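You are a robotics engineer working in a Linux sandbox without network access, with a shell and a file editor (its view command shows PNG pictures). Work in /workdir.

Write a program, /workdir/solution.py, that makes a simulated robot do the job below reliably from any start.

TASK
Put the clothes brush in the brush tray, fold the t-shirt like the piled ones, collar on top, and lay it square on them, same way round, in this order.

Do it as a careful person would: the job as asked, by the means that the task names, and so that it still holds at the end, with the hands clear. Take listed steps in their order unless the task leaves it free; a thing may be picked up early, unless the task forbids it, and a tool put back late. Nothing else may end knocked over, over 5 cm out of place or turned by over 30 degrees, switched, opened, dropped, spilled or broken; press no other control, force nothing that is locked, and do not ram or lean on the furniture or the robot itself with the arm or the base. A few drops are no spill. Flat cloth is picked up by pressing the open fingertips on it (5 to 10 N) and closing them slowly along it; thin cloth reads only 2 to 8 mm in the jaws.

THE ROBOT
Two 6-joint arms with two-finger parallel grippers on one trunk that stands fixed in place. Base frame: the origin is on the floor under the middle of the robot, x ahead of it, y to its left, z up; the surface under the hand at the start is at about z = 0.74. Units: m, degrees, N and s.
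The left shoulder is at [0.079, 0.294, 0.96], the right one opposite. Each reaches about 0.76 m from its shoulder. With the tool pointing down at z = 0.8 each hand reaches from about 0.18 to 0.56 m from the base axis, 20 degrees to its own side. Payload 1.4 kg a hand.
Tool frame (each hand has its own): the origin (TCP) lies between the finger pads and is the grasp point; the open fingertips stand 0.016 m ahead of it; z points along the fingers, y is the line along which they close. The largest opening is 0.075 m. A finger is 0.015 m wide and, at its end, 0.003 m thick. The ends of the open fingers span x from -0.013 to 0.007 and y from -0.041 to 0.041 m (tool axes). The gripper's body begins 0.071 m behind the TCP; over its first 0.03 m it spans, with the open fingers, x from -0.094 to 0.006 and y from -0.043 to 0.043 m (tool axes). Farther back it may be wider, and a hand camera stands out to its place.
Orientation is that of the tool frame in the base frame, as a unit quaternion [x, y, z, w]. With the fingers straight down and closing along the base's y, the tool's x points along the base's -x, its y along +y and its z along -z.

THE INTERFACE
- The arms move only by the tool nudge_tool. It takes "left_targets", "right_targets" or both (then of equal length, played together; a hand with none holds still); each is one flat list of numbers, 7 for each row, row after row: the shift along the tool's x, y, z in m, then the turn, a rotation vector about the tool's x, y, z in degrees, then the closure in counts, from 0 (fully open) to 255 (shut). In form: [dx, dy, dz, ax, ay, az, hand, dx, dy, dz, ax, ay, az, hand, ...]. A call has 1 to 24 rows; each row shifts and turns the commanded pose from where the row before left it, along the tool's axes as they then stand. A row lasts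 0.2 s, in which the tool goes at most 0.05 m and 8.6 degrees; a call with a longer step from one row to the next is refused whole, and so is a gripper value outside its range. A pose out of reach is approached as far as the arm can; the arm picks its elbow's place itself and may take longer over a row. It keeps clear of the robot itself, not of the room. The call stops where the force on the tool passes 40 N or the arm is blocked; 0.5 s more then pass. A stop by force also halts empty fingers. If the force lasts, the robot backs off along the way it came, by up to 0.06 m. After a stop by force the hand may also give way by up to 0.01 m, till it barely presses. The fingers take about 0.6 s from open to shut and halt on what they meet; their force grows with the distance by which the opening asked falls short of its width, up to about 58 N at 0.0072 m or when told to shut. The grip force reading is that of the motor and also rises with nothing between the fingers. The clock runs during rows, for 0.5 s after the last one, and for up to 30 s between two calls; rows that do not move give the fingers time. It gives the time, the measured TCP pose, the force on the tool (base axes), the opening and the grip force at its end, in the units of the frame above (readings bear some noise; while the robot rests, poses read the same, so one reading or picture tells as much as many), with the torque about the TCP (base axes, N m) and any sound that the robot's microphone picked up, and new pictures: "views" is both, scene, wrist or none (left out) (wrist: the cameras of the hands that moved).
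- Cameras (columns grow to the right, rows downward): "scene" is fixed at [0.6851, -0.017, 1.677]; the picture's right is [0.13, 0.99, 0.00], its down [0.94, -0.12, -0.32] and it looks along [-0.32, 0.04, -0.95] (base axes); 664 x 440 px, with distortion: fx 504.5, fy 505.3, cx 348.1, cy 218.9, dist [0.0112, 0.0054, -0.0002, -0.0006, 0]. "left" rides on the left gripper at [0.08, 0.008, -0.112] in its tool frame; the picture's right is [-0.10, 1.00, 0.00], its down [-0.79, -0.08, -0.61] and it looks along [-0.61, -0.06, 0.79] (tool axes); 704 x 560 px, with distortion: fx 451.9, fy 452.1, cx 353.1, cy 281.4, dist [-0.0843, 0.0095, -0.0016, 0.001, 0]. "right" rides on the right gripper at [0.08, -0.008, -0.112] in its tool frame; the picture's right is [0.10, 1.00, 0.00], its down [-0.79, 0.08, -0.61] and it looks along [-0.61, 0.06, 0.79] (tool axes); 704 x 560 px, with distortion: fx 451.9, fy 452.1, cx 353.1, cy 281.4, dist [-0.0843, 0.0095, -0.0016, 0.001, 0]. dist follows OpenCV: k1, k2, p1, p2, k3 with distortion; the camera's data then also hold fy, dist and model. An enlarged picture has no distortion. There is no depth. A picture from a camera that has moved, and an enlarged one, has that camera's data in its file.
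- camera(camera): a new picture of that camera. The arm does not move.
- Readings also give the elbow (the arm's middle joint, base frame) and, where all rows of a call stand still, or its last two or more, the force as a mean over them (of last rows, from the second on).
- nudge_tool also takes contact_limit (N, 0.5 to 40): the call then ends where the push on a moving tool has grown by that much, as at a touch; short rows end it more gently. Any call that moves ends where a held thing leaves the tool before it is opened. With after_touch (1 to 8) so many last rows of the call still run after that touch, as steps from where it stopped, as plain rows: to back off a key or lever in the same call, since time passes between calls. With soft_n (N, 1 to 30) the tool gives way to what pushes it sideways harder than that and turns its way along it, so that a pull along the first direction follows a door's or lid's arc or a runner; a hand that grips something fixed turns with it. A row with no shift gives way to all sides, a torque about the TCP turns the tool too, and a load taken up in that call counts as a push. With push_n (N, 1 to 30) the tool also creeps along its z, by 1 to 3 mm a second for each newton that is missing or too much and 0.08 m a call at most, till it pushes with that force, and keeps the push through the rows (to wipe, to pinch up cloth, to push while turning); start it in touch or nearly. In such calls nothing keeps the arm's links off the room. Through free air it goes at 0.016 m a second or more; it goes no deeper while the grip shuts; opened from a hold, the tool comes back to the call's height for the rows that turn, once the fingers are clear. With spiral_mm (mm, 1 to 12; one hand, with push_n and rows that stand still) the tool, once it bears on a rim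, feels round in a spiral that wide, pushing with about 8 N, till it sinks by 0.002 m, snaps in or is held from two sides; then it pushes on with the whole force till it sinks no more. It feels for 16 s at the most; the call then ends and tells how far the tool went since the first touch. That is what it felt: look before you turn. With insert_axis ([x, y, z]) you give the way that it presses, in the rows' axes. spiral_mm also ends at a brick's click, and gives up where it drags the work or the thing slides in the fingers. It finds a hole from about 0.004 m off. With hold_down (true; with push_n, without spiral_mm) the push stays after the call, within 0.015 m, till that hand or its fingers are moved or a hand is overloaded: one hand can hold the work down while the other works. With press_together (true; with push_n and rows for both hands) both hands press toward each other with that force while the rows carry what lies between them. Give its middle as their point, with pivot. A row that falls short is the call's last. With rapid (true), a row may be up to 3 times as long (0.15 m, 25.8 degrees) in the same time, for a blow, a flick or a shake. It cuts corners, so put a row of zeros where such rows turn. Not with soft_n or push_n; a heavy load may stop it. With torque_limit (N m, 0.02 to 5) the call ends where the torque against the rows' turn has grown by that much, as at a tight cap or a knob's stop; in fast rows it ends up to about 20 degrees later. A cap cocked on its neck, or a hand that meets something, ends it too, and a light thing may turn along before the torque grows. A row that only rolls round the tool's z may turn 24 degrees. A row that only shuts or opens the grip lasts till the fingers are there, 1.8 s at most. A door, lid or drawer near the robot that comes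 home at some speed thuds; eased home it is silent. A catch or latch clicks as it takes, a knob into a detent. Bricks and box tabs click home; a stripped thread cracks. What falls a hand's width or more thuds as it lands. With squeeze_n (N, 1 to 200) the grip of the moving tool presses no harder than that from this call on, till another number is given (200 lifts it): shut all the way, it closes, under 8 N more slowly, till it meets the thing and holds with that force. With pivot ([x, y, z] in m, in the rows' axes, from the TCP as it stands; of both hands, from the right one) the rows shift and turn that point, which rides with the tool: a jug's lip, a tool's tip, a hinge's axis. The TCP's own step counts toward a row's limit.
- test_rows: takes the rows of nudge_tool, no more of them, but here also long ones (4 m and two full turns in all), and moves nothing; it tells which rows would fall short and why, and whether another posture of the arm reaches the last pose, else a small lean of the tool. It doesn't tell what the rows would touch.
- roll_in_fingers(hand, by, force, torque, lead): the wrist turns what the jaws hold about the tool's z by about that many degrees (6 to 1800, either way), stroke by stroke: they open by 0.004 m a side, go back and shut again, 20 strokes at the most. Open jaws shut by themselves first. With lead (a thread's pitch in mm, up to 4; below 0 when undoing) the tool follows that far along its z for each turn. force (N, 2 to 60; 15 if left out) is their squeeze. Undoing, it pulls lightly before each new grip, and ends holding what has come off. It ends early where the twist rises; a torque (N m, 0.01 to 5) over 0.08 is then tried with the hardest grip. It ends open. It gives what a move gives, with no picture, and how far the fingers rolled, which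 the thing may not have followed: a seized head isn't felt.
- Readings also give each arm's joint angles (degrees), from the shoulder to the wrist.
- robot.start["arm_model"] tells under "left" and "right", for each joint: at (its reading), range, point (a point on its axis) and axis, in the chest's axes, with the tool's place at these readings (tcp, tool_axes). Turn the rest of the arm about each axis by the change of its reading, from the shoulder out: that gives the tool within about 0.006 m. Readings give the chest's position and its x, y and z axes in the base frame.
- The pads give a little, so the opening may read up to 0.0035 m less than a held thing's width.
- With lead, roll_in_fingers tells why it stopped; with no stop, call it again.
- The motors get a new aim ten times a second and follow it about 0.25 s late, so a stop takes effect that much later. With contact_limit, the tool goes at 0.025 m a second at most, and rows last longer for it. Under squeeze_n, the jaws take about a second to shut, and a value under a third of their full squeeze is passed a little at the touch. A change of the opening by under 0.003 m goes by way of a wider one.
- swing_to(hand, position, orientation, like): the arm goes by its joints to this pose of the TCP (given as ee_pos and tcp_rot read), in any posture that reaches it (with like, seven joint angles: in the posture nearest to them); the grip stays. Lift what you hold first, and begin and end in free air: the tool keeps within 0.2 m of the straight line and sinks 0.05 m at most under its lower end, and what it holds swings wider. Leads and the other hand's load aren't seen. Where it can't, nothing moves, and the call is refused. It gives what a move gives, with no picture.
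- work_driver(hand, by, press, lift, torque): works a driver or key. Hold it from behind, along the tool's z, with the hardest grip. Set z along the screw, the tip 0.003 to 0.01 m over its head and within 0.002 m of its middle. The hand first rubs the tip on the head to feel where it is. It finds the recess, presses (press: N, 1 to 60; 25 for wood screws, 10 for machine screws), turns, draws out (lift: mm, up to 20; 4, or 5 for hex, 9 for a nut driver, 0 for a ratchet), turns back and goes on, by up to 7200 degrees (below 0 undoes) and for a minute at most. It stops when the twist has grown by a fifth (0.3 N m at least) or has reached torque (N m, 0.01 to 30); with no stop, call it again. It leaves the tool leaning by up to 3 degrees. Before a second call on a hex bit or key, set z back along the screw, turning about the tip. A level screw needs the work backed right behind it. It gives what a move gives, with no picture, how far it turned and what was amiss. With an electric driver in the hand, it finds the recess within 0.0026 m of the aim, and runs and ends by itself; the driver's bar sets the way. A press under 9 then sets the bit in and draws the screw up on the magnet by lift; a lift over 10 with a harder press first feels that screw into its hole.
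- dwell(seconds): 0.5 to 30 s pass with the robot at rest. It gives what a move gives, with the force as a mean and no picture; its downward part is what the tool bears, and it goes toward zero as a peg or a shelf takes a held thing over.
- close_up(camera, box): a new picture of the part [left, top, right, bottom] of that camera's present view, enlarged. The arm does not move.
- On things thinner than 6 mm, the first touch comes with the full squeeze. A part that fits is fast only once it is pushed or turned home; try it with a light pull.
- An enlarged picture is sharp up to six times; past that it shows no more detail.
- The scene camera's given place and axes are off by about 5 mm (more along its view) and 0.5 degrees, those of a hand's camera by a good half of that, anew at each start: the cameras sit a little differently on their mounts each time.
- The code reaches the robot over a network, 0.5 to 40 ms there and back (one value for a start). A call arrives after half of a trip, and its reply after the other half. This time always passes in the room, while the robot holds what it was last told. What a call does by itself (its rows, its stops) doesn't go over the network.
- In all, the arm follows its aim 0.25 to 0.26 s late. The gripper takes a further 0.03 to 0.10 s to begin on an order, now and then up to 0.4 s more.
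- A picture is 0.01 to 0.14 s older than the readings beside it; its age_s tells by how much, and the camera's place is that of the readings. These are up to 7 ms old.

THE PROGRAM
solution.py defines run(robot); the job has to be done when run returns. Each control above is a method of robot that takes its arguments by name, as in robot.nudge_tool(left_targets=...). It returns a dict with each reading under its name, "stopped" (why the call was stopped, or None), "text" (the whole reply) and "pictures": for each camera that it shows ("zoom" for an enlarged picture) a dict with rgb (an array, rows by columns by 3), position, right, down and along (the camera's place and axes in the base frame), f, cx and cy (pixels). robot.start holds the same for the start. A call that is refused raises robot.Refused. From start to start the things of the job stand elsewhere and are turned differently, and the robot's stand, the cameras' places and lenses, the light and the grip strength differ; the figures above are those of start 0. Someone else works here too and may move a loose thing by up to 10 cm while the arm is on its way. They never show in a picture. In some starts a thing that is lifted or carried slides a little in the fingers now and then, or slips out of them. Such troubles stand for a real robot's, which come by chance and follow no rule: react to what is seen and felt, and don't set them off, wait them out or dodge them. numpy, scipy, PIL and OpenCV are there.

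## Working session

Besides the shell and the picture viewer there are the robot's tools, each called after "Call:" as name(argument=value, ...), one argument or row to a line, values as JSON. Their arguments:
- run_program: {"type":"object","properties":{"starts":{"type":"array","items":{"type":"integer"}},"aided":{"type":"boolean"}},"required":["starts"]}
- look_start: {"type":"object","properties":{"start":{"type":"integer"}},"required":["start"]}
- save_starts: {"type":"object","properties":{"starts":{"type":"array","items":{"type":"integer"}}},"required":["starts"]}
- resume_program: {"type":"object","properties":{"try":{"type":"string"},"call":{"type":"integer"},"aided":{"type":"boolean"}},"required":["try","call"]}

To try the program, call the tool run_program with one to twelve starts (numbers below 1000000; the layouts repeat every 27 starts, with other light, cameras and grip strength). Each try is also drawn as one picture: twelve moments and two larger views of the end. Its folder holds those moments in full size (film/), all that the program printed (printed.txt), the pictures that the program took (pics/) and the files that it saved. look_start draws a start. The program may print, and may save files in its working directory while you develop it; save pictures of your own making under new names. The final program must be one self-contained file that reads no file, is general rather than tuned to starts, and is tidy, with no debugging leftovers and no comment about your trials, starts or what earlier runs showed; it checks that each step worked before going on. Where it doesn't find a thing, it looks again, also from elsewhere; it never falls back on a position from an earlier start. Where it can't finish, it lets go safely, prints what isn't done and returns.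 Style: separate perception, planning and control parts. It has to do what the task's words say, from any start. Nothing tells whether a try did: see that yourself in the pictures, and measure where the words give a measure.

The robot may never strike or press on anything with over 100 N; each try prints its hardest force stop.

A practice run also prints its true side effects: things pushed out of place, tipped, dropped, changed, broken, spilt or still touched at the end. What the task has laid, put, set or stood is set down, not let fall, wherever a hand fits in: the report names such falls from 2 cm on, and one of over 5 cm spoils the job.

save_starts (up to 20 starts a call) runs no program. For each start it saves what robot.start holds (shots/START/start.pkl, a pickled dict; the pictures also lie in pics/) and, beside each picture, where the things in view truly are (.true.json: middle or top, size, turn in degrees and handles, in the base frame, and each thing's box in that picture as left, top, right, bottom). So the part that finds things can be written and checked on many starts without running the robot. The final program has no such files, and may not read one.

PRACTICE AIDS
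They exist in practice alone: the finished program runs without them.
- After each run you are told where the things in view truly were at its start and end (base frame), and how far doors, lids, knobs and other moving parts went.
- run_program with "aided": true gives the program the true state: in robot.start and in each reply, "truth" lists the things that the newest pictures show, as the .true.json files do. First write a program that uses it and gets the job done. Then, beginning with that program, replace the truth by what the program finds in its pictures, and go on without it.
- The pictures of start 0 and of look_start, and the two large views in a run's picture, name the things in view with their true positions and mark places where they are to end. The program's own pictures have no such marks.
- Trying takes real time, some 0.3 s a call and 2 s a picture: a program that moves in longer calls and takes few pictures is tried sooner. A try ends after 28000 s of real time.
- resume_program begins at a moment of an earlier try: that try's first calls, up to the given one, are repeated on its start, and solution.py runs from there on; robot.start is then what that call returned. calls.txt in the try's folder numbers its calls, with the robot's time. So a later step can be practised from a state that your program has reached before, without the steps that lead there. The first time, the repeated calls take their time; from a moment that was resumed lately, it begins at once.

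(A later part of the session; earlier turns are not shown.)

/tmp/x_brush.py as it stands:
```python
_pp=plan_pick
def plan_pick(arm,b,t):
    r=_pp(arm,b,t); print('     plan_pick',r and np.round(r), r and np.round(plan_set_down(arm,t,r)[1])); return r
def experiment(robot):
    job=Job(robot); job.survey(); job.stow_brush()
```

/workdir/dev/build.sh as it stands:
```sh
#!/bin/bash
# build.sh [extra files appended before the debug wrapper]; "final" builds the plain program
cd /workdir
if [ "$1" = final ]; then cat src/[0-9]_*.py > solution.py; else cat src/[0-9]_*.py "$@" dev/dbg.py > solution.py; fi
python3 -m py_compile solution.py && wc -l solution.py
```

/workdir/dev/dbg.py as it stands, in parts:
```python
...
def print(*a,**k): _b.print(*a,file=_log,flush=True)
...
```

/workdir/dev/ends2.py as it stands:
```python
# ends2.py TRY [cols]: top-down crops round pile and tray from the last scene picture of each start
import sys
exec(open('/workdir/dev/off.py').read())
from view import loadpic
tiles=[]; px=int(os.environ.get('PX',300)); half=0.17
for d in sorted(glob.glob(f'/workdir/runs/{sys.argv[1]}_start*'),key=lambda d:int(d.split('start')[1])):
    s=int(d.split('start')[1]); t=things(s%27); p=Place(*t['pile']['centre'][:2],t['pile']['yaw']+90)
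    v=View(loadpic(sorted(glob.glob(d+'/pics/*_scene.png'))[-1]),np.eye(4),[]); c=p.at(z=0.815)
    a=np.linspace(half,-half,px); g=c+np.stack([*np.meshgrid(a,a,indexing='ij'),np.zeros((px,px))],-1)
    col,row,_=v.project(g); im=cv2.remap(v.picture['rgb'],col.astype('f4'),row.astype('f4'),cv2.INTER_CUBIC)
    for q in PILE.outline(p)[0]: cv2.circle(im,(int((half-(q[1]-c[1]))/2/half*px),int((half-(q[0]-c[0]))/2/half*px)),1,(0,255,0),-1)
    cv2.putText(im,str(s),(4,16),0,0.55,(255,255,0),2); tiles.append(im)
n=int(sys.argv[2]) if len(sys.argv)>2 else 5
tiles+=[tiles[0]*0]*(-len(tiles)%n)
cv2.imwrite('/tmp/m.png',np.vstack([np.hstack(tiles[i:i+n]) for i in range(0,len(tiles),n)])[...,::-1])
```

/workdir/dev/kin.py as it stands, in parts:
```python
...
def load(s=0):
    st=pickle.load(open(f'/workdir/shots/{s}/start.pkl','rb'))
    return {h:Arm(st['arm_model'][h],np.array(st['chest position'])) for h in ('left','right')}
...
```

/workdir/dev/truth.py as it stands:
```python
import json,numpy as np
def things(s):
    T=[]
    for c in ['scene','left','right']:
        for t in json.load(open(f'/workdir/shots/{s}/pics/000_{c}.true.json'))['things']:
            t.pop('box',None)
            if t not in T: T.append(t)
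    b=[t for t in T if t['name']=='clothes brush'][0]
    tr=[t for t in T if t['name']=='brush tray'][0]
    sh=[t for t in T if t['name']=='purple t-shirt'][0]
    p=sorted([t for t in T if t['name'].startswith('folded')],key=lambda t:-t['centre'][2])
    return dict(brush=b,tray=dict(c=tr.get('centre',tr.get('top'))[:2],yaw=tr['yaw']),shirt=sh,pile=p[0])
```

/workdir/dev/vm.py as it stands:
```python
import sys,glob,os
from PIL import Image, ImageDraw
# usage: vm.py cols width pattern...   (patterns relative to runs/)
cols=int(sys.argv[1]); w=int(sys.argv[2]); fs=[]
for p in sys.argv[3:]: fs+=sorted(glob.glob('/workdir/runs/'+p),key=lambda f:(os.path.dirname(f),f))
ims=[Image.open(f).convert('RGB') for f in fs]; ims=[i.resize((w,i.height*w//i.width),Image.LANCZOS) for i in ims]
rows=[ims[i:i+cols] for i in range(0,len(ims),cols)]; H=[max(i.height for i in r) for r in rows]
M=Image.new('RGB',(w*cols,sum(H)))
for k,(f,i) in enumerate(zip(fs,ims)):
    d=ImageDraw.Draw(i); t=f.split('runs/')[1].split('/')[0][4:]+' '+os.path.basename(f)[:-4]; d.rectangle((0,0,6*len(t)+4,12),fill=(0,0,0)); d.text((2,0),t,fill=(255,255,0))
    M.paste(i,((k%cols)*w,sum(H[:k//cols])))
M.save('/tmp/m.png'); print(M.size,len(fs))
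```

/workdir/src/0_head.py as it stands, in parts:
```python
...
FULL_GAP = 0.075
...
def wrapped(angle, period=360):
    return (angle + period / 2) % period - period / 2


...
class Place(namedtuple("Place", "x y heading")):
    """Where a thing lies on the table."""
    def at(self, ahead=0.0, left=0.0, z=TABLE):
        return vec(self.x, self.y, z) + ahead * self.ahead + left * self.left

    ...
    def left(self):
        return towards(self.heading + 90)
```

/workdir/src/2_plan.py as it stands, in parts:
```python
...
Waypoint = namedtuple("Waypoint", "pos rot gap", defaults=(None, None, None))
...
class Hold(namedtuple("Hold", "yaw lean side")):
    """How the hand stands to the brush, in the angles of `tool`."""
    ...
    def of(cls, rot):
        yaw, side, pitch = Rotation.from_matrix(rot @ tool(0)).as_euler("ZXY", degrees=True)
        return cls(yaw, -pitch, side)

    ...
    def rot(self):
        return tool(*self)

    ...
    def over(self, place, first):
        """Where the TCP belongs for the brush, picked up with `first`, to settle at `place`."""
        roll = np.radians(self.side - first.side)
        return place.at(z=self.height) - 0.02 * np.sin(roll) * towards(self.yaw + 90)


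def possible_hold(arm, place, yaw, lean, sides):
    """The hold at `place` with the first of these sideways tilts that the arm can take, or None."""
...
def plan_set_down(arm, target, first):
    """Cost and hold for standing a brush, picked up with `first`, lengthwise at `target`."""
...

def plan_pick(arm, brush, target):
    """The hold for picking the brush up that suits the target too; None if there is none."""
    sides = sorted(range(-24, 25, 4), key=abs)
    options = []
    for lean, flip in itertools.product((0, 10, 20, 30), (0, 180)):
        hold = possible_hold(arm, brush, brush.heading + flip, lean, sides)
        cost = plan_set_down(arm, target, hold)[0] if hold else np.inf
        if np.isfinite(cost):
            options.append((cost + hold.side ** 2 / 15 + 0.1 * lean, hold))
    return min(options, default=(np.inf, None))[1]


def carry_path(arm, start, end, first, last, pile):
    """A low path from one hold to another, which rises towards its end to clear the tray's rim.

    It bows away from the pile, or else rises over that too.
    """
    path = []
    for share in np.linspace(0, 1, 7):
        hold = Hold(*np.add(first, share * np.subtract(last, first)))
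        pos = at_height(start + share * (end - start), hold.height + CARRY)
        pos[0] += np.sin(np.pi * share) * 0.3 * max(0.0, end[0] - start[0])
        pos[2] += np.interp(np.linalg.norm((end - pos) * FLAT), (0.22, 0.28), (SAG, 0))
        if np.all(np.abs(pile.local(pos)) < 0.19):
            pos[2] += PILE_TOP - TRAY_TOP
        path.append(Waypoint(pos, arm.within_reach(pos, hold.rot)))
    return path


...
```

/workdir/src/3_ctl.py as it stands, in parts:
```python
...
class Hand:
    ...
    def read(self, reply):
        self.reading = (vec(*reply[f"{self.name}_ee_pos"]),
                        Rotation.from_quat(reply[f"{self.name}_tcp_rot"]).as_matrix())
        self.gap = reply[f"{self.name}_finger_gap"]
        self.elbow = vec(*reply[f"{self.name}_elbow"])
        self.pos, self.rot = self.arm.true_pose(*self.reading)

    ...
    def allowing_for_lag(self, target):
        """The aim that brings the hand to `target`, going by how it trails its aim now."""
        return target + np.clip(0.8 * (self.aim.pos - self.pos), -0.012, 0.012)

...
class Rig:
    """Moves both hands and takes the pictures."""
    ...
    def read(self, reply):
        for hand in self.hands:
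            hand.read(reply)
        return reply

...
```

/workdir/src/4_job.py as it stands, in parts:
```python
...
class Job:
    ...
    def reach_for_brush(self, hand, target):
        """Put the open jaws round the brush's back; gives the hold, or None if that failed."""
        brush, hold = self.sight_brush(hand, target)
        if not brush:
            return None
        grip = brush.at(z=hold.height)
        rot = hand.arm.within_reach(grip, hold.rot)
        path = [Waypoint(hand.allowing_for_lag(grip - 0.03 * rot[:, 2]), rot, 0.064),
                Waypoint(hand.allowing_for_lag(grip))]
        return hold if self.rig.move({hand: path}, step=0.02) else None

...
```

```bash
cd /workdir; cat dev/off.py; cat dev/dbg.py; ls shots | head -50 | tr '\n' ' '; python3 dev/vm.py 3 420 '056_start193/pics/026_right.png' '056_start193/pics/036_scene.png' '056_start193/pics/023_scene.png'
```

```text
import sys,time,pickle,glob,os; sys.path.insert(0,'/workdir/dev')
exec(''.join(open(f).read() for f in sorted(glob.glob('/workdir/src/[0-9]_*.py'))))
from truth import things
np.set_printoptions(precision=3,suppress=True,linewidth=200,legacy='1.25')
Place.__repr__=lambda s:'(%.3f %.3f %.1f)'%tuple(s)
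def loadview(f):
    d=pickle.load(open(f,'rb')); v=View(d['picture'],d.get('corr',np.eye(4)),[]); sh=v.maps['cloth'].shape
    hid=np.unpackbits(d['hidden'])[:sh[0]*sh[1]].reshape(sh).astype(bool)
    for m in v.maps.values(): m[hid]=np.nan
    v.d=d; v.start=int(f.split('_start')[1].split('/')[0]); v.name=f.split('runs/')[1][:-4]
    t=things(v.start%27); oc=np.array(t['shirt']['own_corners'])
    v.true=dict(SHIRT=Place(*(oc[0]+oc[1])[:2]/2,0),BRUSH=Place(*t['brush']['centre'][:2],t['brush']['yaw']),TRAY=Place(*t['tray']['c'],t['tray']['yaw']),PILE=Place(*t['pile']['centre'][:2],t['pile']['yaw']+90))
    for o in d['truth'] or []:
        if o['name']=='clothes brush': v.true['BRUSH']=Place(*o['centre'][:2],o['yaw']); v.bz=o['centre'][2]
        if o['name']=='brush tray': v.true['TRAY']=Place(*o.get('centre',o.get('top'))[:2],o['yaw'])
    return v
def startview(s):
    st=pickle.load(open(f'/workdir/shots/{s}/start.pkl','rb'))
    class R: start=st
    rig=Rig(R); v=View(st['pictures']['scene'],np.eye(4),[p for h in rig.hands for p in h.gripper_parts()+h.arm_parts()])
    t=things(s); oc=np.array(t['shirt']['own_corners']); v.name='shot%d'%s
    v.true=dict(SHIRT=Place(*(oc[0]+oc[1])[:2]/2,0),BRUSH=Place(*t['brush']['centre'][:2],t['brush']['yaw']),TRAY=Place(*t['tray']['c'],t['tray']['yaw']),PILE=Place(*t['pile']['centre'][:2],t['pile']['yaw']+90))
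    return v
def err(p,t,per=180): return '%4.0f %4.0f %4.0f'%((p.x-t.x)*1e3,(p.y-t.y)*1e3,wrapped(p.heading-t.heading,per))
# debugging wrapper appended to the program in development runs
import time as _time, pickle as _pickle, builtins as _b, traceback as _tb
_log=open('log.txt','w')
def print(*a,**k): _b.print(*a,file=_log,flush=True)
np.set_printoptions(precision=3,suppress=True,linewidth=200,legacy='1.25')
Place.__repr__=lambda s:'(%.3f %.3f %.1f)'%tuple(s)
class _Spy:
    def __init__(s,r): s.r=r; s.start=r.start; s.Refused=r.Refused; s.n=0; s.t0=_time.time(); s.truth=r.start.get('truth'); s.rig=None; s.last={}
    def __getattr__(s,k):
        f=getattr(s.r,k)
        def g(**kw):
            import sys
            fr=sys._getframe(1); names=[]
            while fr and len(names)<5:
                if fr.f_code.co_name not in('<dictcomp>','<listcomp>','run','_run','g','move','_newlook','look'): names.append(fr.f_code.co_name)
                if fr.f_code.co_name=='run': break
                fr=fr.f_back
            try: r=f(**kw)
            except s.Refused as e: print('   REFUSED',k,e); raise
            s.n+=1; s.raw=r.get('truth')
            if k in('camera','close_up'):
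                print(f"[{s.n}] cam {kw.get('camera')} <{'<'.join(names[:3])}")
                if r.get('truth'):
                    for t in r['truth']:
                        key=t['name']
                        if key.startswith('folded') and t['centre'][2]<0.785 or 'centre' not in t: continue
                        val=str({a:b for a,b in t.items() if a in('centre','yaw','tilt','corners','neck','top_z')})
                        if s.last.get(key)!=val: print('        TRUE',key,val); s.last[key]=val
            else:
                line=f"[{s.n}] {k[:5]} <{'<'.join(names[:3])} t={r.get('clock')} real={_time.time()-s.t0:.0f} {r['stopped'] or ''}"
                for h in s.rig.hands:
                    if h.name+'_targets' in kw or kw.get('hand')==h.name:
                        p=vec(*r[h.name+'_ee_pos']); R=Rotation.from_quat(r[h.name+'_tcp_rot']).as_matrix()
                        a,aR=(vec(*kw['position']),Rotation.from_quat(kw['orientation']).as_matrix()) if k=='swing_to' else h.arm.command_for(*h.aim[:2])
                        line+=f"\n       {h.name[0]} {moved(h.arm.displacement(p,R,h.arm.errors),p)} e{np.round((p-a)*1000).astype(int)} a{np.linalg.norm(turn_between(R,aR)):.0f} F{np.round(r[h.name+'_contact_force']).astype(int)} gap {r[h.name+'_finger_gap']}"
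                ex=[l for l in r['text'].split('\n') if not l.startswith(('left_','right_','chest','clock','left joints','right joints'))]
                print(line,*ex,flush=True)
            return r
        return g
_look=Rig.look; _views=[]
def _newlook(s,*a,**k):
    v=_look(s,*a,**k); import pickle
    v.n=s.robot.n; v.name=a[0].name if a and a[0] else 'scene'; v.truth=dict(s.robot.last)
    hid=np.isnan(v.maps['cloth'])
    v.draw=v.picture['rgb'].copy(); v.draw[cv2.morphologyEx(hid.astype('u1'),cv2.MORPH_GRADIENT,np.ones((2,2)))>0]=(255,255,0)
    pickle.dump(dict(picture=v.picture,hidden=np.packbits(hid),truth=s.robot.raw,hands={h.name:(h.pos,h.rot,h.gap) for h in s.hands},readings={h.name:h.reading for h in s.hands},offsets={h.name:h.arm.errors for h in s.hands},model=s.robot.start.get('arm_model'),corr=(a[0].arm.displacement(*a[0].reading,a[0].arm.errors) if a and a[0] else s.scene_correction)),open(f'v{v.n:03d}_{v.name}.pkl','wb'))
    _save(v); s.lastview=v; return v
def _save(v):
    if hasattr(v,'draw'): cv2.imwrite(f'v{v.n:03d}_{v.name}.jpg',v.draw[...,::-1])
def _dots(v,pts,col,r=2):
    if not hasattr(v,'draw'): return
    c,w,a=v.project(np.array(pts,float).reshape(-1,3))
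    for x,y,k in zip(c,w,a):
        if k: cv2.circle(v.draw,(int(round(x)),int(round(y))),r,col,-1)
    _save(v)
Rig.look=_newlook
_fit=Shape.fit
def _newfit(s,view,near,*a,**k):
    p,q=_fit(s,view,near,*a,**k); name=[n for n,o in globals().items() if o is s]
    print('     fit',*name,near,'->',p,'%.2f'%q)
    _dots(view,[p.at(w.real,w.imag,s.top) for w in s.points],(0,255,0),1)
    return p,q
Shape.fit=_newfit
_pinit=Patch.__init__
def _newpinit(s,views,centre):
    _pinit(s,views,centre); print('     patch',len(s.points),'unseen',len(s.unseen))
    if len(s.points): _dots(views[-1],s.points[cv2.convexHull(np.float32(s.points[:,:2]),returnPoints=False)[:,0]],(0,255,255),1)
Patch.__init__=_newpinit
def _wrap(owner,name,show):
    f=getattr(owner,name) if not isinstance(owner,dict) else owner[name]
    def g(*a,**k):
        r=f(*a,**k); print('     ',name,show(r,*a)); return r
    if isinstance(owner,dict): owner[name]=g
    else: setattr(owner,name,g)
def _showsharp(r,rig,hand,pinch):
    v=rig.lastview; z=pinch.style.thickness/2*UP; al=np.linspace(-.016,.016,5)[:,None]*np.cross(UP,pinch.inward)
    _dots(v,pinch.edge+al+z,(255,0,0)); _dots(v,r.edge+al+z,(0,255,0))
    return '%s edge %s moved %.0f mm, aside %.0f, hold %s'%(hand.name,r.edge,(r.edge-pinch.edge)@pinch.inward*1e3,(r.edge-pinch.edge)@pinch.flank[1]*1e3 if pinch.flank else 0,np.round(Hold.of(r.rot)))
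_wrap(Rig,'sharpen',_showsharp)
_wrap(globals(),'calibrate',lambda r,*a:r)
_wrap(globals(),'overhang',lambda r,*a:r)
_wrap(Patch,'rectangle',lambda r,*a:'%s %.3f x %.3f'%r)
_wrap(Job,'measure_strip',lambda r,j:'%s L %s R %s'%(j.shirt,*[[int(1e3*r.extent(j.shirt.at(u),s*j.shirt.left)) for u in (0.01,0.04,0.08,0.15,0.25,0.35,0.44)] for s in (1,-1)]))
_run=run; _init=Rig.__init__
def _newinit(s,robot): _init(s,robot); robot.rig=s
Rig.__init__=_newinit
def _checkpoint(name):
    f=getattr(Job,name)
    def g(job,*a,**k):
        n=job.rig.robot.n; print('=====',name,[x for x in a if isinstance(x,int)],'after call',n)
        state=dict({k:tuple(v) for k,v in vars(job).items() if isinstance(v,Place)},corr=job.rig.scene_correction,hands={h.name:(h.arm.errors,tuple(h.aim)) for h in job.rig.hands},n=n,model=job.rig.robot.start['arm_model'])
        _pickle.dump(state,open(f'state{n}.pkl','wb'))
        return f(job,*a,**k)
    setattr(Job,name,g)
for _n in ('stow_brush','fold_sleeve','tuck_sides','fold_hem','stack_shirt','lay_packet','square_up'):
    if hasattr(Job,_n): _checkpoint(_n)
def _resume(robot,folder,n):
    st=_pickle.load(open(f'/workdir/runs/{folder}/state{n}.pkl','rb')); robot.n=n
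    robot.start=dict(robot.start); robot.start.setdefault('arm_model',st['model']); robot.start.setdefault('chest position',[0,0,0.9599])
    for h in('left','right'):
        for k,v in (('_ee_pos',[0.24,0.54 if h=='left' else -0.54,0.95]),('_tcp_rot',[0,1,0,0]),('_finger_gap',0.03),('_elbow',[0,0.4 if h=='left' else -0.4,1.2])): robot.start.setdefault(h+k,v)
    job=Job(robot); job.rig.scene_correction=st['corr']
    for k,v in st.items():
        if isinstance(v,tuple): setattr(job,k,Place(*v))
    for h in job.rig.hands: h.allow_for(st['hands'][h.name][0]); h.aim=Waypoint(*st['hands'][h.name][1])
    return job
def run(robot):
    spy=_Spy(robot)
    try: globals().get('experiment',_run)(spy)
    except Exception:
        t=_tb.format_exc(); print(t); _b.print(t[-400:])
    _b.print(*[l for l in open('log.txt') if l.startswith('Not done')])
0 1 10 11 12 13 14 15 16 17 18 19 2 20 21 22 23 24 25 26 27 28 29 3 30 31 32 33 34 35 36 37 38 39 4 40 41 42 43 44 45 46 47 48 49 5 50 51 52 53 (1260, 334) 3
```

View /tmp/m.png

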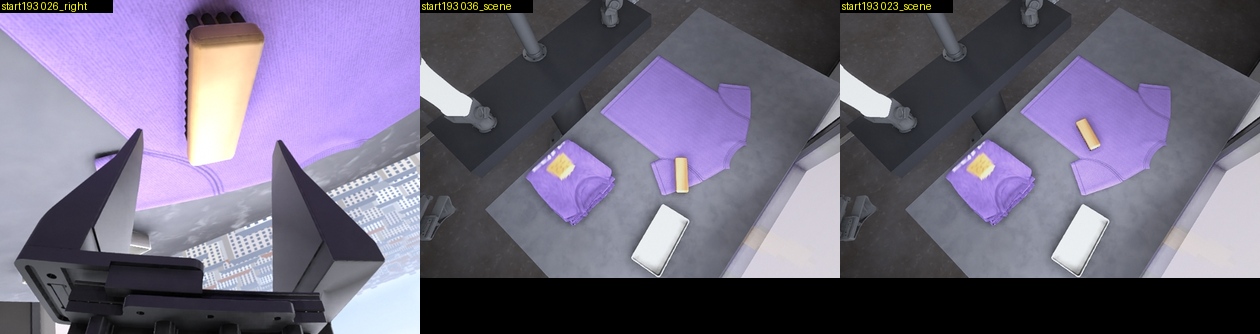

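```bash
cd /workdir; cat > /tmp/cover.py <<'EOF'
import sys; sys.path.insert(0,'/workdir/dev')
exec(open('/workdir/dev/off.py').read())
st=pickle.load(open('/workdir/shots/4/start.pkl','rb'))
class R: start=st
rig=Rig(R)
for s in range(27):
    t=things(s); b=Place(*t['brush']['centre'][:2],t['brush']['yaw']); tr=Place(*t['tray']['c'],t['tray']['yaw'])
    h=plan_pick(rig.right.arm,b,tr)
    print(s,b,tr,h and np.round(h), h and np.round(plan_set_down(rig.right.arm,tr,h)[1]))
t=things(193%27); tr=Place(*t['tray']['c'],t['tray']['yaw'])
b=Place(0.647,-0.001,-51)
print(plan_pick(rig.right.arm,b,tr),plan_pick(rig.left.arm,b,Place(0.42,0.04,20)))
for lean in (0,10,20,30,40,50):
  for flip in (0,180):
    print(lean,flip,[possible_hold(a,b,b.heading+flip,lean,sorted(range(-48,49,4),key=abs)) for a in (rig.right.arm,rig.left.arm)])
EOF
python3 /tmp/cover.py
```

```text
0 (0.470 0.140 -25.0) (0.613 -0.196 -108.0) [155.   0. -20.] [ 72.   0. -24.]
1 (0.468 0.094 -19.0) (0.635 -0.279 -98.0) [161.   0. -12.] [ 82.   0. -20.]
2 (0.470 0.090 -25.0) (0.589 -0.301 -92.0) [-25.  30.   8.] [-92.  30.   8.]
3 (0.470 0.140 -25.0) (0.628 -0.176 -86.0) [155.   0. -20.] [ 94.   0. -20.]
4 (0.520 0.090 -25.0) (0.721 -0.203 -82.0) [-25.  20.  20.] [-72.  20.  36.]
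5 (0.464 0.153 2.0) (0.603 -0.209 -98.0) [ 2. 30. 12.] [-88.  30.  16.]
6 (0.470 0.040 -25.0) (0.574 -0.296 -81.0) [155.   0.  -4.] [99.  0. -4.]
7 (0.517 0.097 -12.0) (0.658 -0.208 -121.0) [-12.  30.  16.] [49. 38. -4.]
8 (0.467 0.062 0.0) (0.658 -0.272 -99.0) [ 0. 10. 12.] [-89.  10.  20.]
9 (0.471 0.044 -23.0) (0.601 -0.259 -54.0) [-23.  30.   0.] [-54.  30.   0.]
10 (0.470 0.090 -25.0) (0.685 -0.241 -52.0) [-25.  30.   8.] [-52.  30.  20.]
11 (0.462 0.094 -26.0) (0.587 -0.259 -108.0) [-26.  30.   8.] [72. 30.  0.]
12 (0.470 0.140 -25.0) (0.592 -0.197 -90.0) [-25.  30.  16.] [-90.  30.  16.]
13 (0.470 0.040 -25.0) (0.586 -0.294 -65.0) [155.   0.  -4.] [115.   0.  -4.]
14 (0.465 0.134 5.0) (0.595 -0.227 -72.0) [ 5. 30.  8.] [-72.  30.   4.]
15 (0.470 0.140 -25.0) (0.569 -0.200 -95.0) [-25.  30.  16.] [-85.  30.   8.]
16 (0.470 0.037 -14.0) (0.659 -0.282 -106.0) [-14.  30.   0.] [ 74.  30. -16.]
17 (0.470 0.040 -25.0) (0.644 -0.334 -93.0) [-25.   0.  12.] [-93.   0.  20.]
18 (0.470 0.140 -25.0) (0.621 -0.244 -101.0) [-25.  30.  16.] [-91.  30.  16.]
19 (0.470 0.090 -25.0) (0.588 -0.279 -65.0) [-25.  30.   8.] [-65.  30.   4.]
20 (0.520 0.090 -25.0) (0.643 -0.305 -102.0) [155.   0. -20.] [ 78.   0. -20.]
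21 (0.468 0.157 -9.0) (0.556 -0.198 -83.0) [-9. 30. 16.] [-83.  30.   8.]
22 (0.464 0.131 -13.0) (0.620 -0.167 -99.0) [-13.  20.  16.] [-89.  20.  20.]
23 (0.472 0.038 -12.0) (0.662 -0.302 -90.0) [-12.   0.  16.] [-90.   0.  24.]
24 (0.520 0.090 -25.0) (0.629 -0.244 -82.0) [-25.  30.  16.] [-82.  30.  16.]
25 (0.522 0.094 -7.0) (0.623 -0.269 -96.0) [-7. 30. 12.] [-96.  30.  20.]
26 (0.470 0.140 -25.0) (0.596 -0.259 -93.0) [-25.  30.  16.] [-93.  30.  12.]
None None
0 0 [Hold(yaw=-51.0, lean=0, side=40), None]
0 180 [Hold(yaw=129.0, lean=0, side=-36), None]
10 0 [Hold(yaw=-51.0, lean=10, side=36), None]
10 180 [Hold(yaw=129.0, lean=10, side=-36), None]
20 0 [Hold(yaw=-51.0, lean=20, side=36), None]
20 180 [Hold(yaw=129.0, lean=20, side=-40), None]
30 0 [Hold(yaw=-51.0, lean=30, side=36), Hold(yaw=-51.0, lean=30, side=48)]
30 180 [Hold(yaw=129.0, lean=30, side=-44), None]
40 0 [Hold(yaw=-51.0, lean=40, side=36), Hold(yaw=-51.0, lean=40, side=20)]
40 180 [None, None]
50 0 [Hold(yaw=-51.0, lean=50, side=36), Hold(yaw=-51.0, lean=50, side=0)]
50 180 [None, None]
```

```bash
cd /workdir; PX=380 python3 dev/ends2.py 056 6; V=1 python3 dev/over.py 056; for s in 189 190 191 192 194 195 196 197 198 199 200; do echo $s $(wc -l < runs/056_start$s/calls.txt) $(ls runs/056_start$s/pics | grep -c right.png) $(cat runs/056_start$s/printed.txt); done
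```

```text
189 far 132 near 133 left 125 right 120 width 245 at fold 216 at collar 245
190 far 129 near 133 left 116 right 119 width 235 at fold 207 at collar 235
191 far 131 near 134 left 111 right 107 width 219 at fold 194 at collar 219
192 far 130 near 126 left 125 right 100 width 226 at fold 214 at collar 219
193 far 132 near 111 left 104 right 105 width 210 at fold 188 at collar 210
194 far 127 near 123 left 118 right 105 width 223 at fold 201 at collar 221
196 far 135 near 123 left 122 right 102 width 224 at fold 207 at collar 221
197 far 123 near 125 left 114 right 114 width 228 at fold 201 at collar 228
198 far 138 near 117 left 108 right 126 width 235 at fold 201 at collar 234
199 far 135 near 124 left 124 right 109 width 234 at fold 204 at collar 234
200 far 125 near 129 left 117 right 107 width 225 at fold 203 at collar 225
056 11 mean far 131 near 125 left 117 right 110 width 228 at fold 203 at collar 226
056 11 max  far 138 near 134 left 125 right 126 width 245 at fold 216 at collar 245
189 171 7
190 142 7
191 151 7
192 161 7
194 153 8
195 141 7
196 129 7
197 127 7
198 137 7
199 155 7
200 129 7
```

View /tmp/m.png

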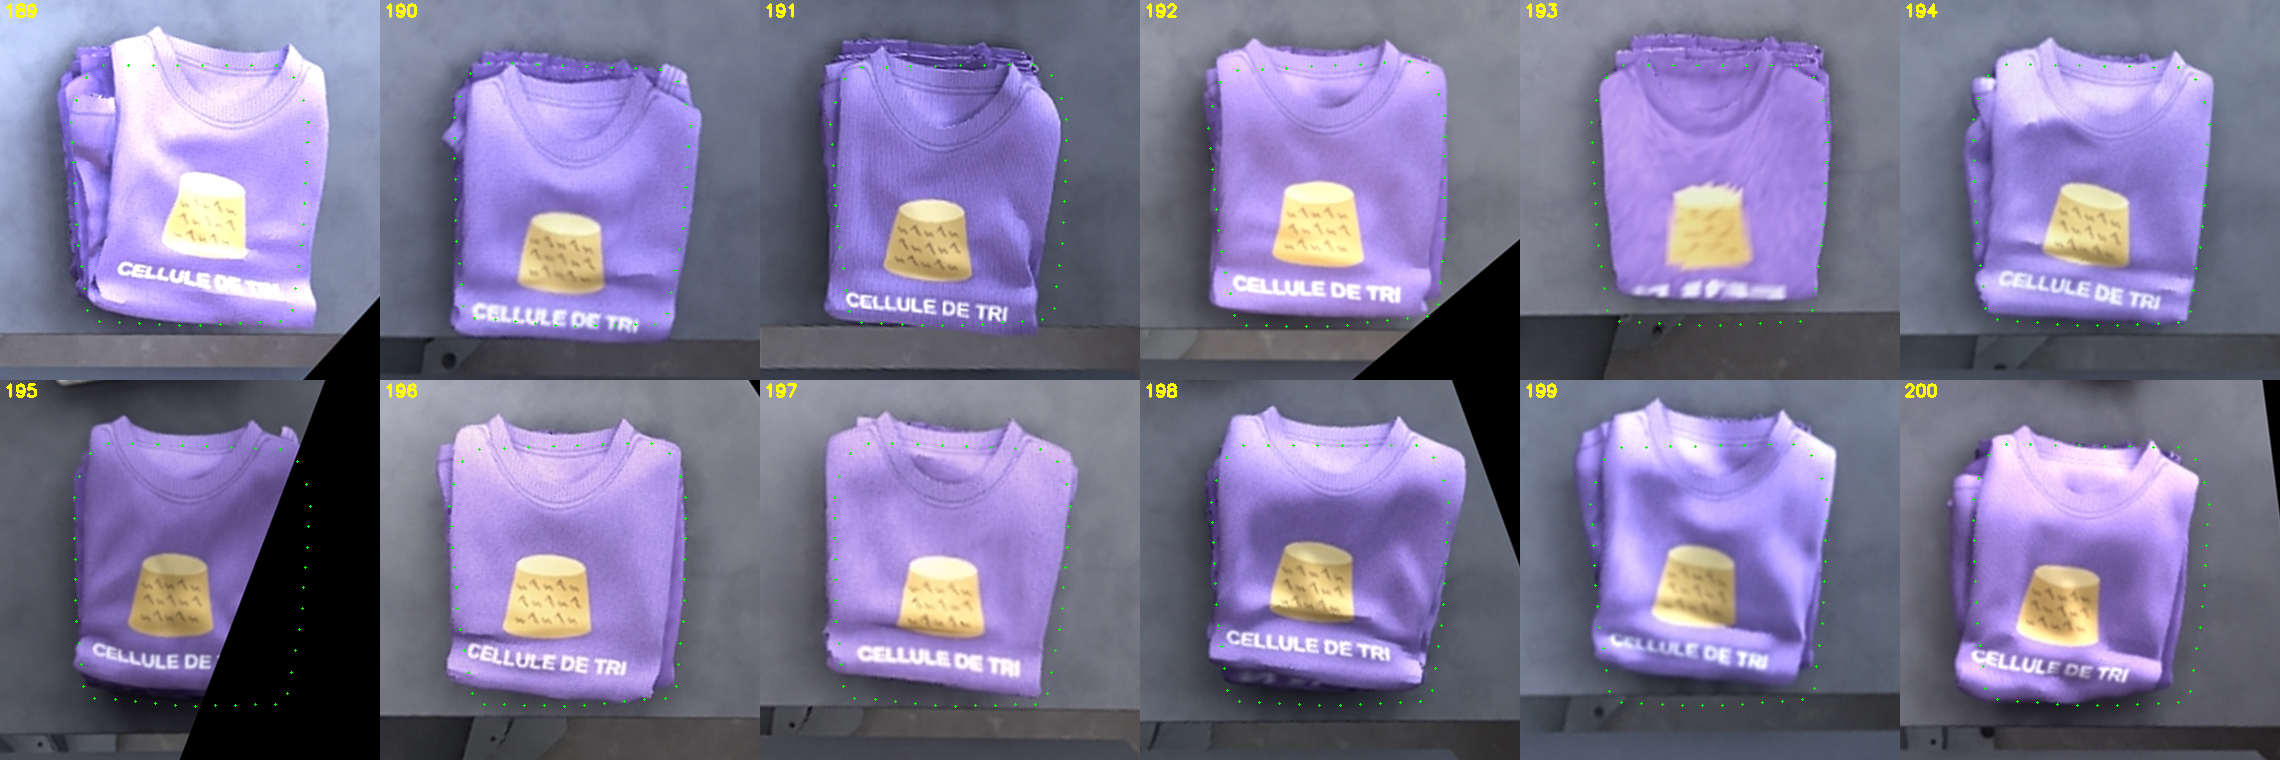

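```bash
cd /workdir; for d in runs/0{4[0-9],5[0-9]}_start*; do n=$(ls $d/pics 2>/dev/null| grep -c right.png); l=$(ls $d/pics 2>/dev/null| grep right.png | tr '\n' ' ' | sed 's/_right.png//g'); c=$(ls $d/pics | grep right.png | awk -F_ '$1>20 && $1<62' | wc -l); if [ $c -gt 1 ]; then echo $d $l; fi; done; sed -n 22,50p runs/056_start194/calls.txt | tr '\n' ';'
```

```text
runs/041_start10 000 014 016 018 026 042
runs/042_start125 000 014 016 018 026 041 124 160
runs/043_start128 000 014 016 018 026 044 103 139
runs/047_start133 000 014 016 018 026 045 049 052 060
runs/049_start141 000 014 016 018 026 041 127 161
runs/049_start146 000 014 016 018 026 041 136 170
runs/050_start156 000 014 016 018 025 042 159 194
runs/051_start168 000 014 016 018 026 046 131 165
runs/052_start168 000 014 016 018 026 034 037 040 043 046 049 052 055 058
runs/053_start112 000 014 016 018 026 033 036 039
runs/053_start131 000 014 016 018 026 032 035 038
runs/053_start133 000 014 016 018 026 033 036 039
runs/053_start142 000 014 016 018 026 033 036 039
runs/053_start145 000 014 016 018 026 032 035 038
runs/053_start146 000 014 016 018 026 033 036 039
runs/053_start149 000 014 016 018 025 032 035 038
runs/053_start153 000 014 016 018 026 033 036 039
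runs/053_start156 000 014 016 018 026 034 037 040
runs/053_start163 000 014 016 018 026 033 036 039
runs/053_start166 000 014 016 018 026 033 036 039
runs/053_start168 000 014 016 018 026 032 035 038
runs/055_start179 000 014 016 018 026 040 123 158
runs/056_start194 000 014 016 018 026 041 126 160
22 17.5 s swing_to;23 18.4 s nudge_tool;24 18.5 s camera;25 19.9 s nudge_tool;26 23.6 s nudge_tool;27 24.8 s nudge_tool;28 26.4 s nudge_tool;29 27.5 s nudge_tool;30 28.6 s nudge_tool;31 29.6 s nudge_tool;32 31.5 s swing_to;33 31.5 s camera;34 31.6 s camera;35 33.9 s swing_to;36 34.9 s nudge_tool;37 34.9 s camera;38 36.3 s nudge_tool;39 40.0 s nudge_tool;40 42.0 s nudge_tool;41 42.0 s camera;42 44.0 s nudge_tool;43 44.0 s camera;44 44.8 s nudge_tool;45 45.7 s nudge_tool;46 47.1 s nudge_tool;47 48.2 s nudge_tool;48 49.4 s nudge_tool;49 50.3 s nudge_tool;50 51.8 s swing_to;
```

```bash
cd /workdir; for d in 041_start10 042_start125 043_start128 049_start141 049_start146 050_start156 055_start179 056_start194; do echo $d $(sed -n 24,33p runs/$d/calls.txt | awk '{print $2 substr($4,1,1)}' | tr '\n' ' '); done; python3 - <<'EOF'
import glob,os
L=[]
for d in '041_start10 042_start125 043_start128 049_start141 049_start146 050_start156 055_start179 056_start194'.split():
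    fs=sorted(glob.glob(f'/workdir/runs/{d}/pics/*.png')); 
    idx=[i for i,f in enumerate(fs) if f.endswith('right.png') and 36<int(os.path.basename(f)[:3])<62][0]
    L.append(fs[idx-1].split('runs/')[1])
os.system('python3 /workdir/dev/vm.py 4 420 '+' '.join(L))
EOF
```

```text
041_start10 19.0c 20.3n 23.4n 26.1n 27.6n 28.7n 29.9n 30.7n 32.3s 32.3c
042_start125 18.8c 20.2n 22.8n 23.6n 24.7n 25.9n 27.1n 27.9n 29.6s 29.6c
043_start128 19.5c 20.9n 24.9n 26.9n 26.9c 28.8n 28.9c 29.7n 30.8n 31.8n
049_start141 18.9c 20.4n 22.9n 24.1n 26.8n 27.8n 29.3n 30.2n 32.0s 32.1c
049_start146 18.1c 19.4n 21.8n 24.2n 25.3n 26.5n 27.6n 28.4n 30.1s 30.1c
050_start156 18.2c 19.6n 23.5n 25.7n 25.8c 26.5n 27.6n 28.5n 29.7n 30.4n
055_start179 19.6c 21.0n 23.3n 25.8n 26.9n 28.2n 29.5n 30.9s 30.9c 31.1c
056_start194 18.5c 19.9n 23.6n 24.8n 26.4n 27.5n 28.6n 29.6n 31.5s 31.5c
(1680, 556) 8
```

View /tmp/m.png

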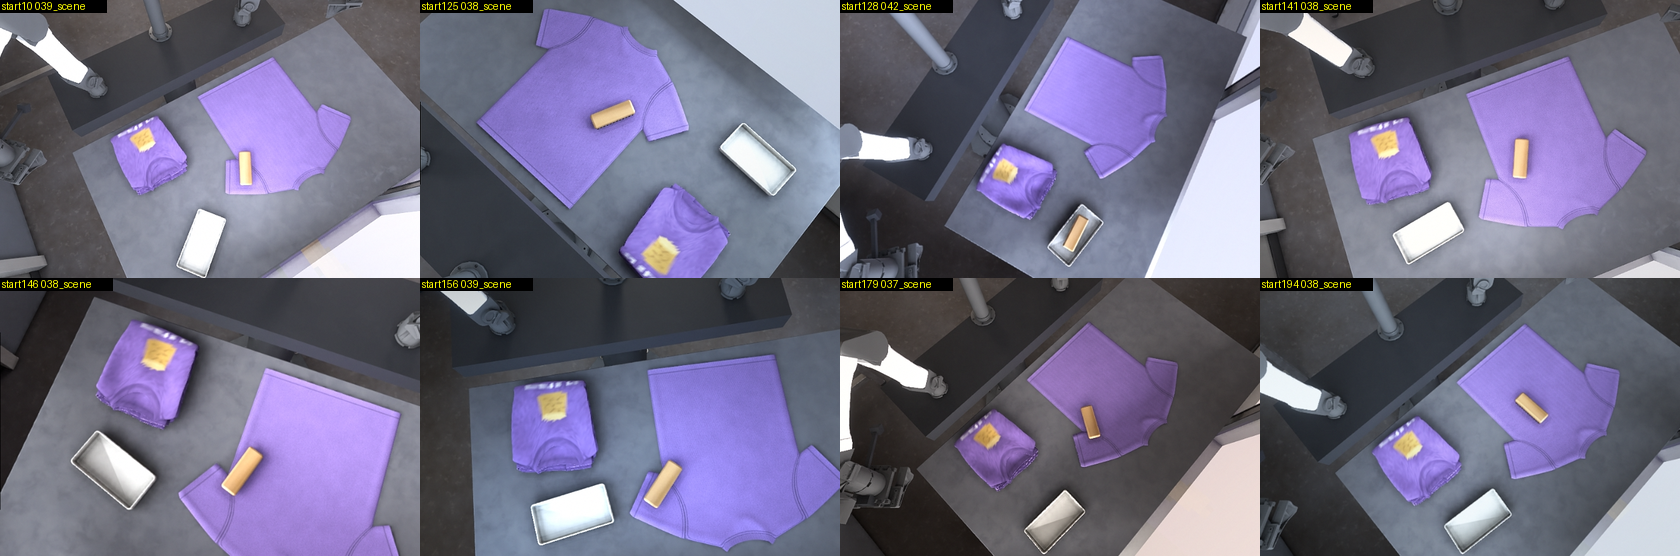

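```bash
cd /workdir; cat > /tmp/cover.py <<'EOF'
import sys; sys.path.insert(0,'/workdir/dev')
exec(open('/workdir/dev/off.py').read())
st=pickle.load(open('/workdir/shots/4/start.pkl','rb'))
class R: start=st
rig=Rig(R); arm=rig.right.arm
def one(s):
    t=things(s); b=Place(*t['brush']['centre'][:2],t['brush']['yaw']); tr=Place(*t['tray']['c'],t['tray']['yaw']); pile=Place(*t['pile']['centre'][:2],t['pile']['yaw']+90)
    h=plan_pick(arm,b,tr); l=plan_set_down(arm,tr,h)[1]
    path=carry_path(arm,b.at(z=h.height),l.over(tr,h),h,l,pile)
    out=[]
    for w in path[1:]:
        p=Place(w.pos[0]+0.012,w.pos[1]-0.01,wrapped(Hold.of(w.rot).yaw,180))
        r=plan_pick(arm,p,tr)
        out.append('%.2f,%5.2f%s '%(p.x,p.y,'^' if w.pos[2]>0.85 else ' ')+('%3d/%3d/%3d'%(r.lean,r.side,wrapped(r.yaw-p.heading,180)) if r else ' left      ' if plan_pick(rig.left.arm,p,Place(0.42,0.04,20)) else ' NONE      '))
    return '%2d '%s+' | '.join(out)
from multiprocessing import Pool
for l in Pool().map(one,range(27)): print(l)
EOF
python3 /tmp/cover.py; nproc
```

```text
 0 0.53, 0.07   10/-20/  0 | 0.57, 0.02   10/-20/  0 | 0.60,-0.04   10/-20/  0 | 0.61,-0.09   30/-16/  0 | 0.62,-0.15   30/-12/  0 | 0.62,-0.21   30/ -8/  0
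 1 0.53, 0.02    0/-12/  0 | 0.58,-0.04   10/-16/  0 | 0.61,-0.10    0/-16/  0 | 0.63,-0.16    0/ 20/  0 | 0.64,-0.23    0/ 20/  0 | 0.64,-0.29    0/ 16/  0
 2 0.52, 0.01    0/ -8/  0 | 0.55,-0.05    0/ -8/  0 | 0.58,-0.12    0/ -8/  0 | 0.59,-0.18    0/ -8/  0 | 0.60,-0.25    0/ -8/  0 | 0.60,-0.31    0/ -8/  0
 3 0.53, 0.08    0/-20/  0 | 0.58, 0.02   30/ 20/  0 | 0.61,-0.03    0/-24/  0 | 0.63,-0.08    0/-24/  0 | 0.64,-0.13    0/-24/  0 | 0.64,-0.19    0/ 20/  0
 4 0.59, 0.03   30/ 24/  0 | 0.65,-0.02   NONE       | 0.69,-0.07   NONE       | 0.71,-0.12   NONE       | 0.72,-0.17   NONE       | 0.73,-0.21   NONE      
 5 0.52, 0.08   30/ 12/  0 | 0.56, 0.02   20/ 16/  0 | 0.59,-0.04    0/-16/  0 | 0.60,-0.10    0/-16/  0 | 0.61,-0.16    0/-16/  0 | 0.61,-0.22    0/ 12/  0
 6 0.51,-0.03    0/  0/  0 | 0.54,-0.08    0/ -4/  0 | 0.57,-0.14    0/ -4/  0 | 0.58,-0.19    0/ -4/  0 | 0.58,-0.25    0/ -4/  0 | 0.59,-0.31    0/ -4/  0
 7 0.57, 0.04   30/ 16/  0 | 0.61,-0.01   30/ 20/  0 | 0.64,-0.06   NONE       | 0.65,-0.11   NONE       | 0.66,-0.16   30/-16/  0 | 0.66,-0.21   30/-12/  0
 8 0.54,-0.00   30/  0/  0 | 0.59,-0.06   20/ 16/  0 | 0.63,-0.12   20/ 20/  0 | 0.65,-0.17    0/-20/  0 | 0.66,-0.23    0/-24/  0 | 0.67,-0.28    0/ 24/  0
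 9 0.52,-0.02   30/  0/  0 | 0.56,-0.07   30/  0/  0 | 0.59,-0.12   30/  0/  0 | 0.60,-0.17   30/  4/  0 | 0.61,-0.22   30/  0/  0 | 0.61,-0.27   30/  0/  0
10 0.55, 0.02   30/ 12/  0 | 0.61,-0.03   30/ 16/  0 | 0.65,-0.09   30/ 20/  0 | 0.68,-0.14   30/ 24/  0 | 0.69,-0.20   30/ 24/  0 | 0.69,-0.25   30/ 24/  0
11 0.51, 0.03   30/  0/  0 | 0.55,-0.03   30/  0/  0 | 0.57,-0.09   20/  0/  0 | 0.59,-0.15   20/  0/  0 | 0.59,-0.21   20/  0/  0 | 0.60,-0.27    0/  4/  0
12 0.52, 0.07   30/ 16/  0 | 0.55, 0.02    0/-16/  0 | 0.58,-0.04    0/-16/  0 | 0.60,-0.09    0/-16/  0 | 0.60,-0.15    0/ 12/  0 | 0.60,-0.21    0/  8/  0
13 0.52,-0.03    0/ -4/  0 | 0.55,-0.08    0/ -4/  0 | 0.57,-0.14    0/ -4/  0 | 0.59,-0.19    0/ -4/  0 | 0.60,-0.25    0/ -4/  0 | 0.60,-0.30    0/ -4/  0
14 0.52, 0.06   30/  8/  0 | 0.55, 0.00   30/  8/  0 | 0.58,-0.06   30/  8/  0 | 0.60,-0.12   30/  8/  0 | 0.61,-0.18   30/  8/  0 | 0.61,-0.24    0/ -8/  0
15 0.51, 0.07    0/-16/  0 | 0.54, 0.02   30/ 12/  0 | 0.56,-0.04    0/-12/  0 | 0.58,-0.10    0/-12/  0 | 0.58,-0.15    0/ -8/  0 | 0.58,-0.21    0/  4/  0
16 0.54,-0.03   30/  0/  0 | 0.59,-0.08   30/  0/  0 | 0.63,-0.13   30/  0/  0 | 0.65,-0.18   30/-12/  0 | 0.66,-0.24   30/-16/  0 | 0.67,-0.29    0/ 20/  0
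17 0.54,-0.03   10/ 12/  0 | 0.58,-0.09    0/-12/  0 | 0.62,-0.16   30/ 12/  0 | 0.64,-0.22    0/-16/  0 | 0.65,-0.28    0/ 20/  0 | 0.65,-0.34    0/ 20/  0
18 0.53, 0.07   30/ 16/  0 | 0.57, 0.00   30/ 16/  0 | 0.60,-0.06   10/-20/  0 | 0.62,-0.13   10/-20/  0 | 0.63,-0.19    0/ 16/  0 | 0.63,-0.25    0/ 16/  0
19 0.52, 0.02   30/  4/  0 | 0.55,-0.04   30/  4/  0 | 0.58,-0.10   30/  4/  0 | 0.59,-0.17   30/  4/  0 | 0.60,-0.23    0/ -4/  0 | 0.60,-0.29    0/ -4/  0
20 0.57, 0.01    0/-20/  0 | 0.60,-0.05    0/-20/  0 | 0.63,-0.12    0/-20/  0 | 0.65,-0.18    0/-20/  0 | 0.65,-0.25    0/ 20/  0 | 0.66,-0.32    0/ 20/  0
21 0.51, 0.09   30/ 12/  0 | 0.53, 0.03    0/-12/  0 | 0.55,-0.03   30/  8/  0 | 0.56,-0.09    0/ -8/  0 | 0.57,-0.15    0/ -4/  0 | 0.57,-0.21    0/ -4/  0
22 0.52, 0.07    0/-20/  0 | 0.57, 0.02    0/-20/  0 | 0.60,-0.03    0/-20/  0 | 0.62,-0.08   20/ 20/  0 | 0.63,-0.13   10/ 20/  0 | 0.63,-0.18    0/ 16/  0
23 0.54,-0.03   20/  8/  0 | 0.60,-0.09   20/ 12/  0 | 0.63,-0.14   30/ 16/  0 | 0.66,-0.20    0/-20/  0 | 0.67,-0.26    0/-24/  0 | 0.67,-0.31    0/ 24/  0
24 0.57, 0.02   30/ 16/  0 | 0.60,-0.03   30/ 16/  0 | 0.62,-0.09   30/ 16/  0 | 0.63,-0.14   30/ 16/  0 | 0.64,-0.20   30/ 16/  0 | 0.64,-0.25    0/-16/  0
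25 0.57, 0.02   30/ 12/  0 | 0.59,-0.04   20/ 16/  0 | 0.61,-0.10    0/-16/  0 | 0.63,-0.16    0/-16/  0 | 0.63,-0.22    0/ 16/  0 | 0.63,-0.28   30/-12/  0
26 0.52, 0.06    0/-16/  0 | 0.56,-0.00    0/-16/  0 | 0.58,-0.07    0/ 16/  0 | 0.60,-0.14    0/-12/  0 | 0.61,-0.20    0/ 12/  0 | 0.61,-0.27    0/  8/  0
2
```

```bash
cd /workdir; cp -r src /tmp/src_055; python3 - <<'EOF'
p='/workdir/src/2_plan.py'; s=open(p).read()
a=s.index('def plan_pick'); b=s.index('def carry_path')
s=s[:a]+'''def plan_pick(arm, brush, target):
    """The hold for picking the brush up that suits the target too; None if there is none.

    Where no square one is in reach, the jaws go on askew and turn the brush as they shut.
    """
    sides = sorted(range(-24, 25, 4), key=abs)
    for askews in ((0,), (-15, 15), (-30, 30)):
        options = []
        for lean, flip, askew in itertools.product((0, 10, 20, 30), (0, 180), askews):
            hold = possible_hold(arm, brush, brush.heading + flip + askew, lean, sides)
            cost = plan_set_down(arm, target, hold)[0] if hold else np.inf
            if np.isfinite(cost):
                options.append((cost + hold.side ** 2 / 15 + 0.1 * lean, hold))
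        if options:
            return min(options)[1]
    return None


'''+s[b:]
open(p,'w').write(s)
p='/workdir/src/4_job.py'; s=open(p).read()
s=s.replace('''        path = [Waypoint(hand.allowing_for_lag(grip - 0.03 * rot[:, 2]), rot, 0.064),
''','''        gap = np.interp(abs(wrapped(hold.yaw - brush.heading, 180)), (0, 15), (0.064, FULL_GAP))
        path = [Waypoint(hand.allowing_for_lag(grip - 0.03 * rot[:, 2]), rot, gap),
''')
open(p,'w').write(s)
EOF
python3 /tmp/cover.py | egrep '^ (4|7) '; dev/build.sh /tmp/x_brush.py
```

```text
 4 0.59, 0.03   30/ 24/  0 | 0.65,-0.02   NONE       | 0.69,-0.07   NONE       | 0.71,-0.12   NONE       | 0.72,-0.17   NONE       | 0.73,-0.21   NONE      
 7 0.57, 0.04   30/ 16/  0 | 0.61,-0.01   30/ 20/  0 | 0.64,-0.06   30/ 24/-15 | 0.65,-0.11   30/-20/ 15 | 0.66,-0.16   30/-16/  0 | 0.66,-0.21   30/-12/  0
1408 solution.py
```

Call:
run_program(
  starts=[193],
  aided=true,
)

```text
start 193: the program ran to its end; ended at 36 s after 39 calls; force stops 0; side effects: none; picture: runs/057_start193/film.png
truly, at the start (base frame, m): clothes brush middle [0.52, 0.09, 0.761], turned -25.0 degrees; brush tray top [0.721, -0.203, 0.744], turned -82.0 degrees; purple t-shirt middle [0.519, 0.19, 0.742], its own corners (two of the hem, then the upper outer ends) [[0.259, 0.008, 0.742], [0.259, 0.372, 0.743], [0.646, 0.465, 0.743], [0.646, -0.085, 0.743]], the middle of its top edge [0.743, 0.19, 0.742], 100% lying open; folded purple t-shirt middle [0.378, -0.247, 0.792], turned -90.0 degrees; folded purple t-shirt middle [0.378, -0.246, 0.771], turned -88.0 degrees; folded purple t-shirt middle [0.382, -0.253, 0.75], turned -91.0 degrees
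truly, at the end (base frame, m): clothes brush middle [0.738, -0.194, 0.761], turned -80.0 degrees; brush tray top [0.721, -0.203, 0.744], turned -82.0 degrees; purple t-shirt middle [0.519, 0.19, 0.742], its own corners (two of the hem, then the upper outer ends) [[0.26, 0.007, 0.742], [0.259, 0.372, 0.742], [0.646, 0.465, 0.742], [0.646, -0.084, 0.742]], the middle of its top edge [0.743, 0.19, 0.742], 100% lying open; folded purple t-shirt middle [0.378, -0.247, 0.792], turned -90.0 degrees; folded purple t-shirt middle [0.378, -0.246, 0.771], turned -88.0 degrees; folded purple t-shirt middle [0.382, -0.253, 0.75], turned -91.0 degrees
```

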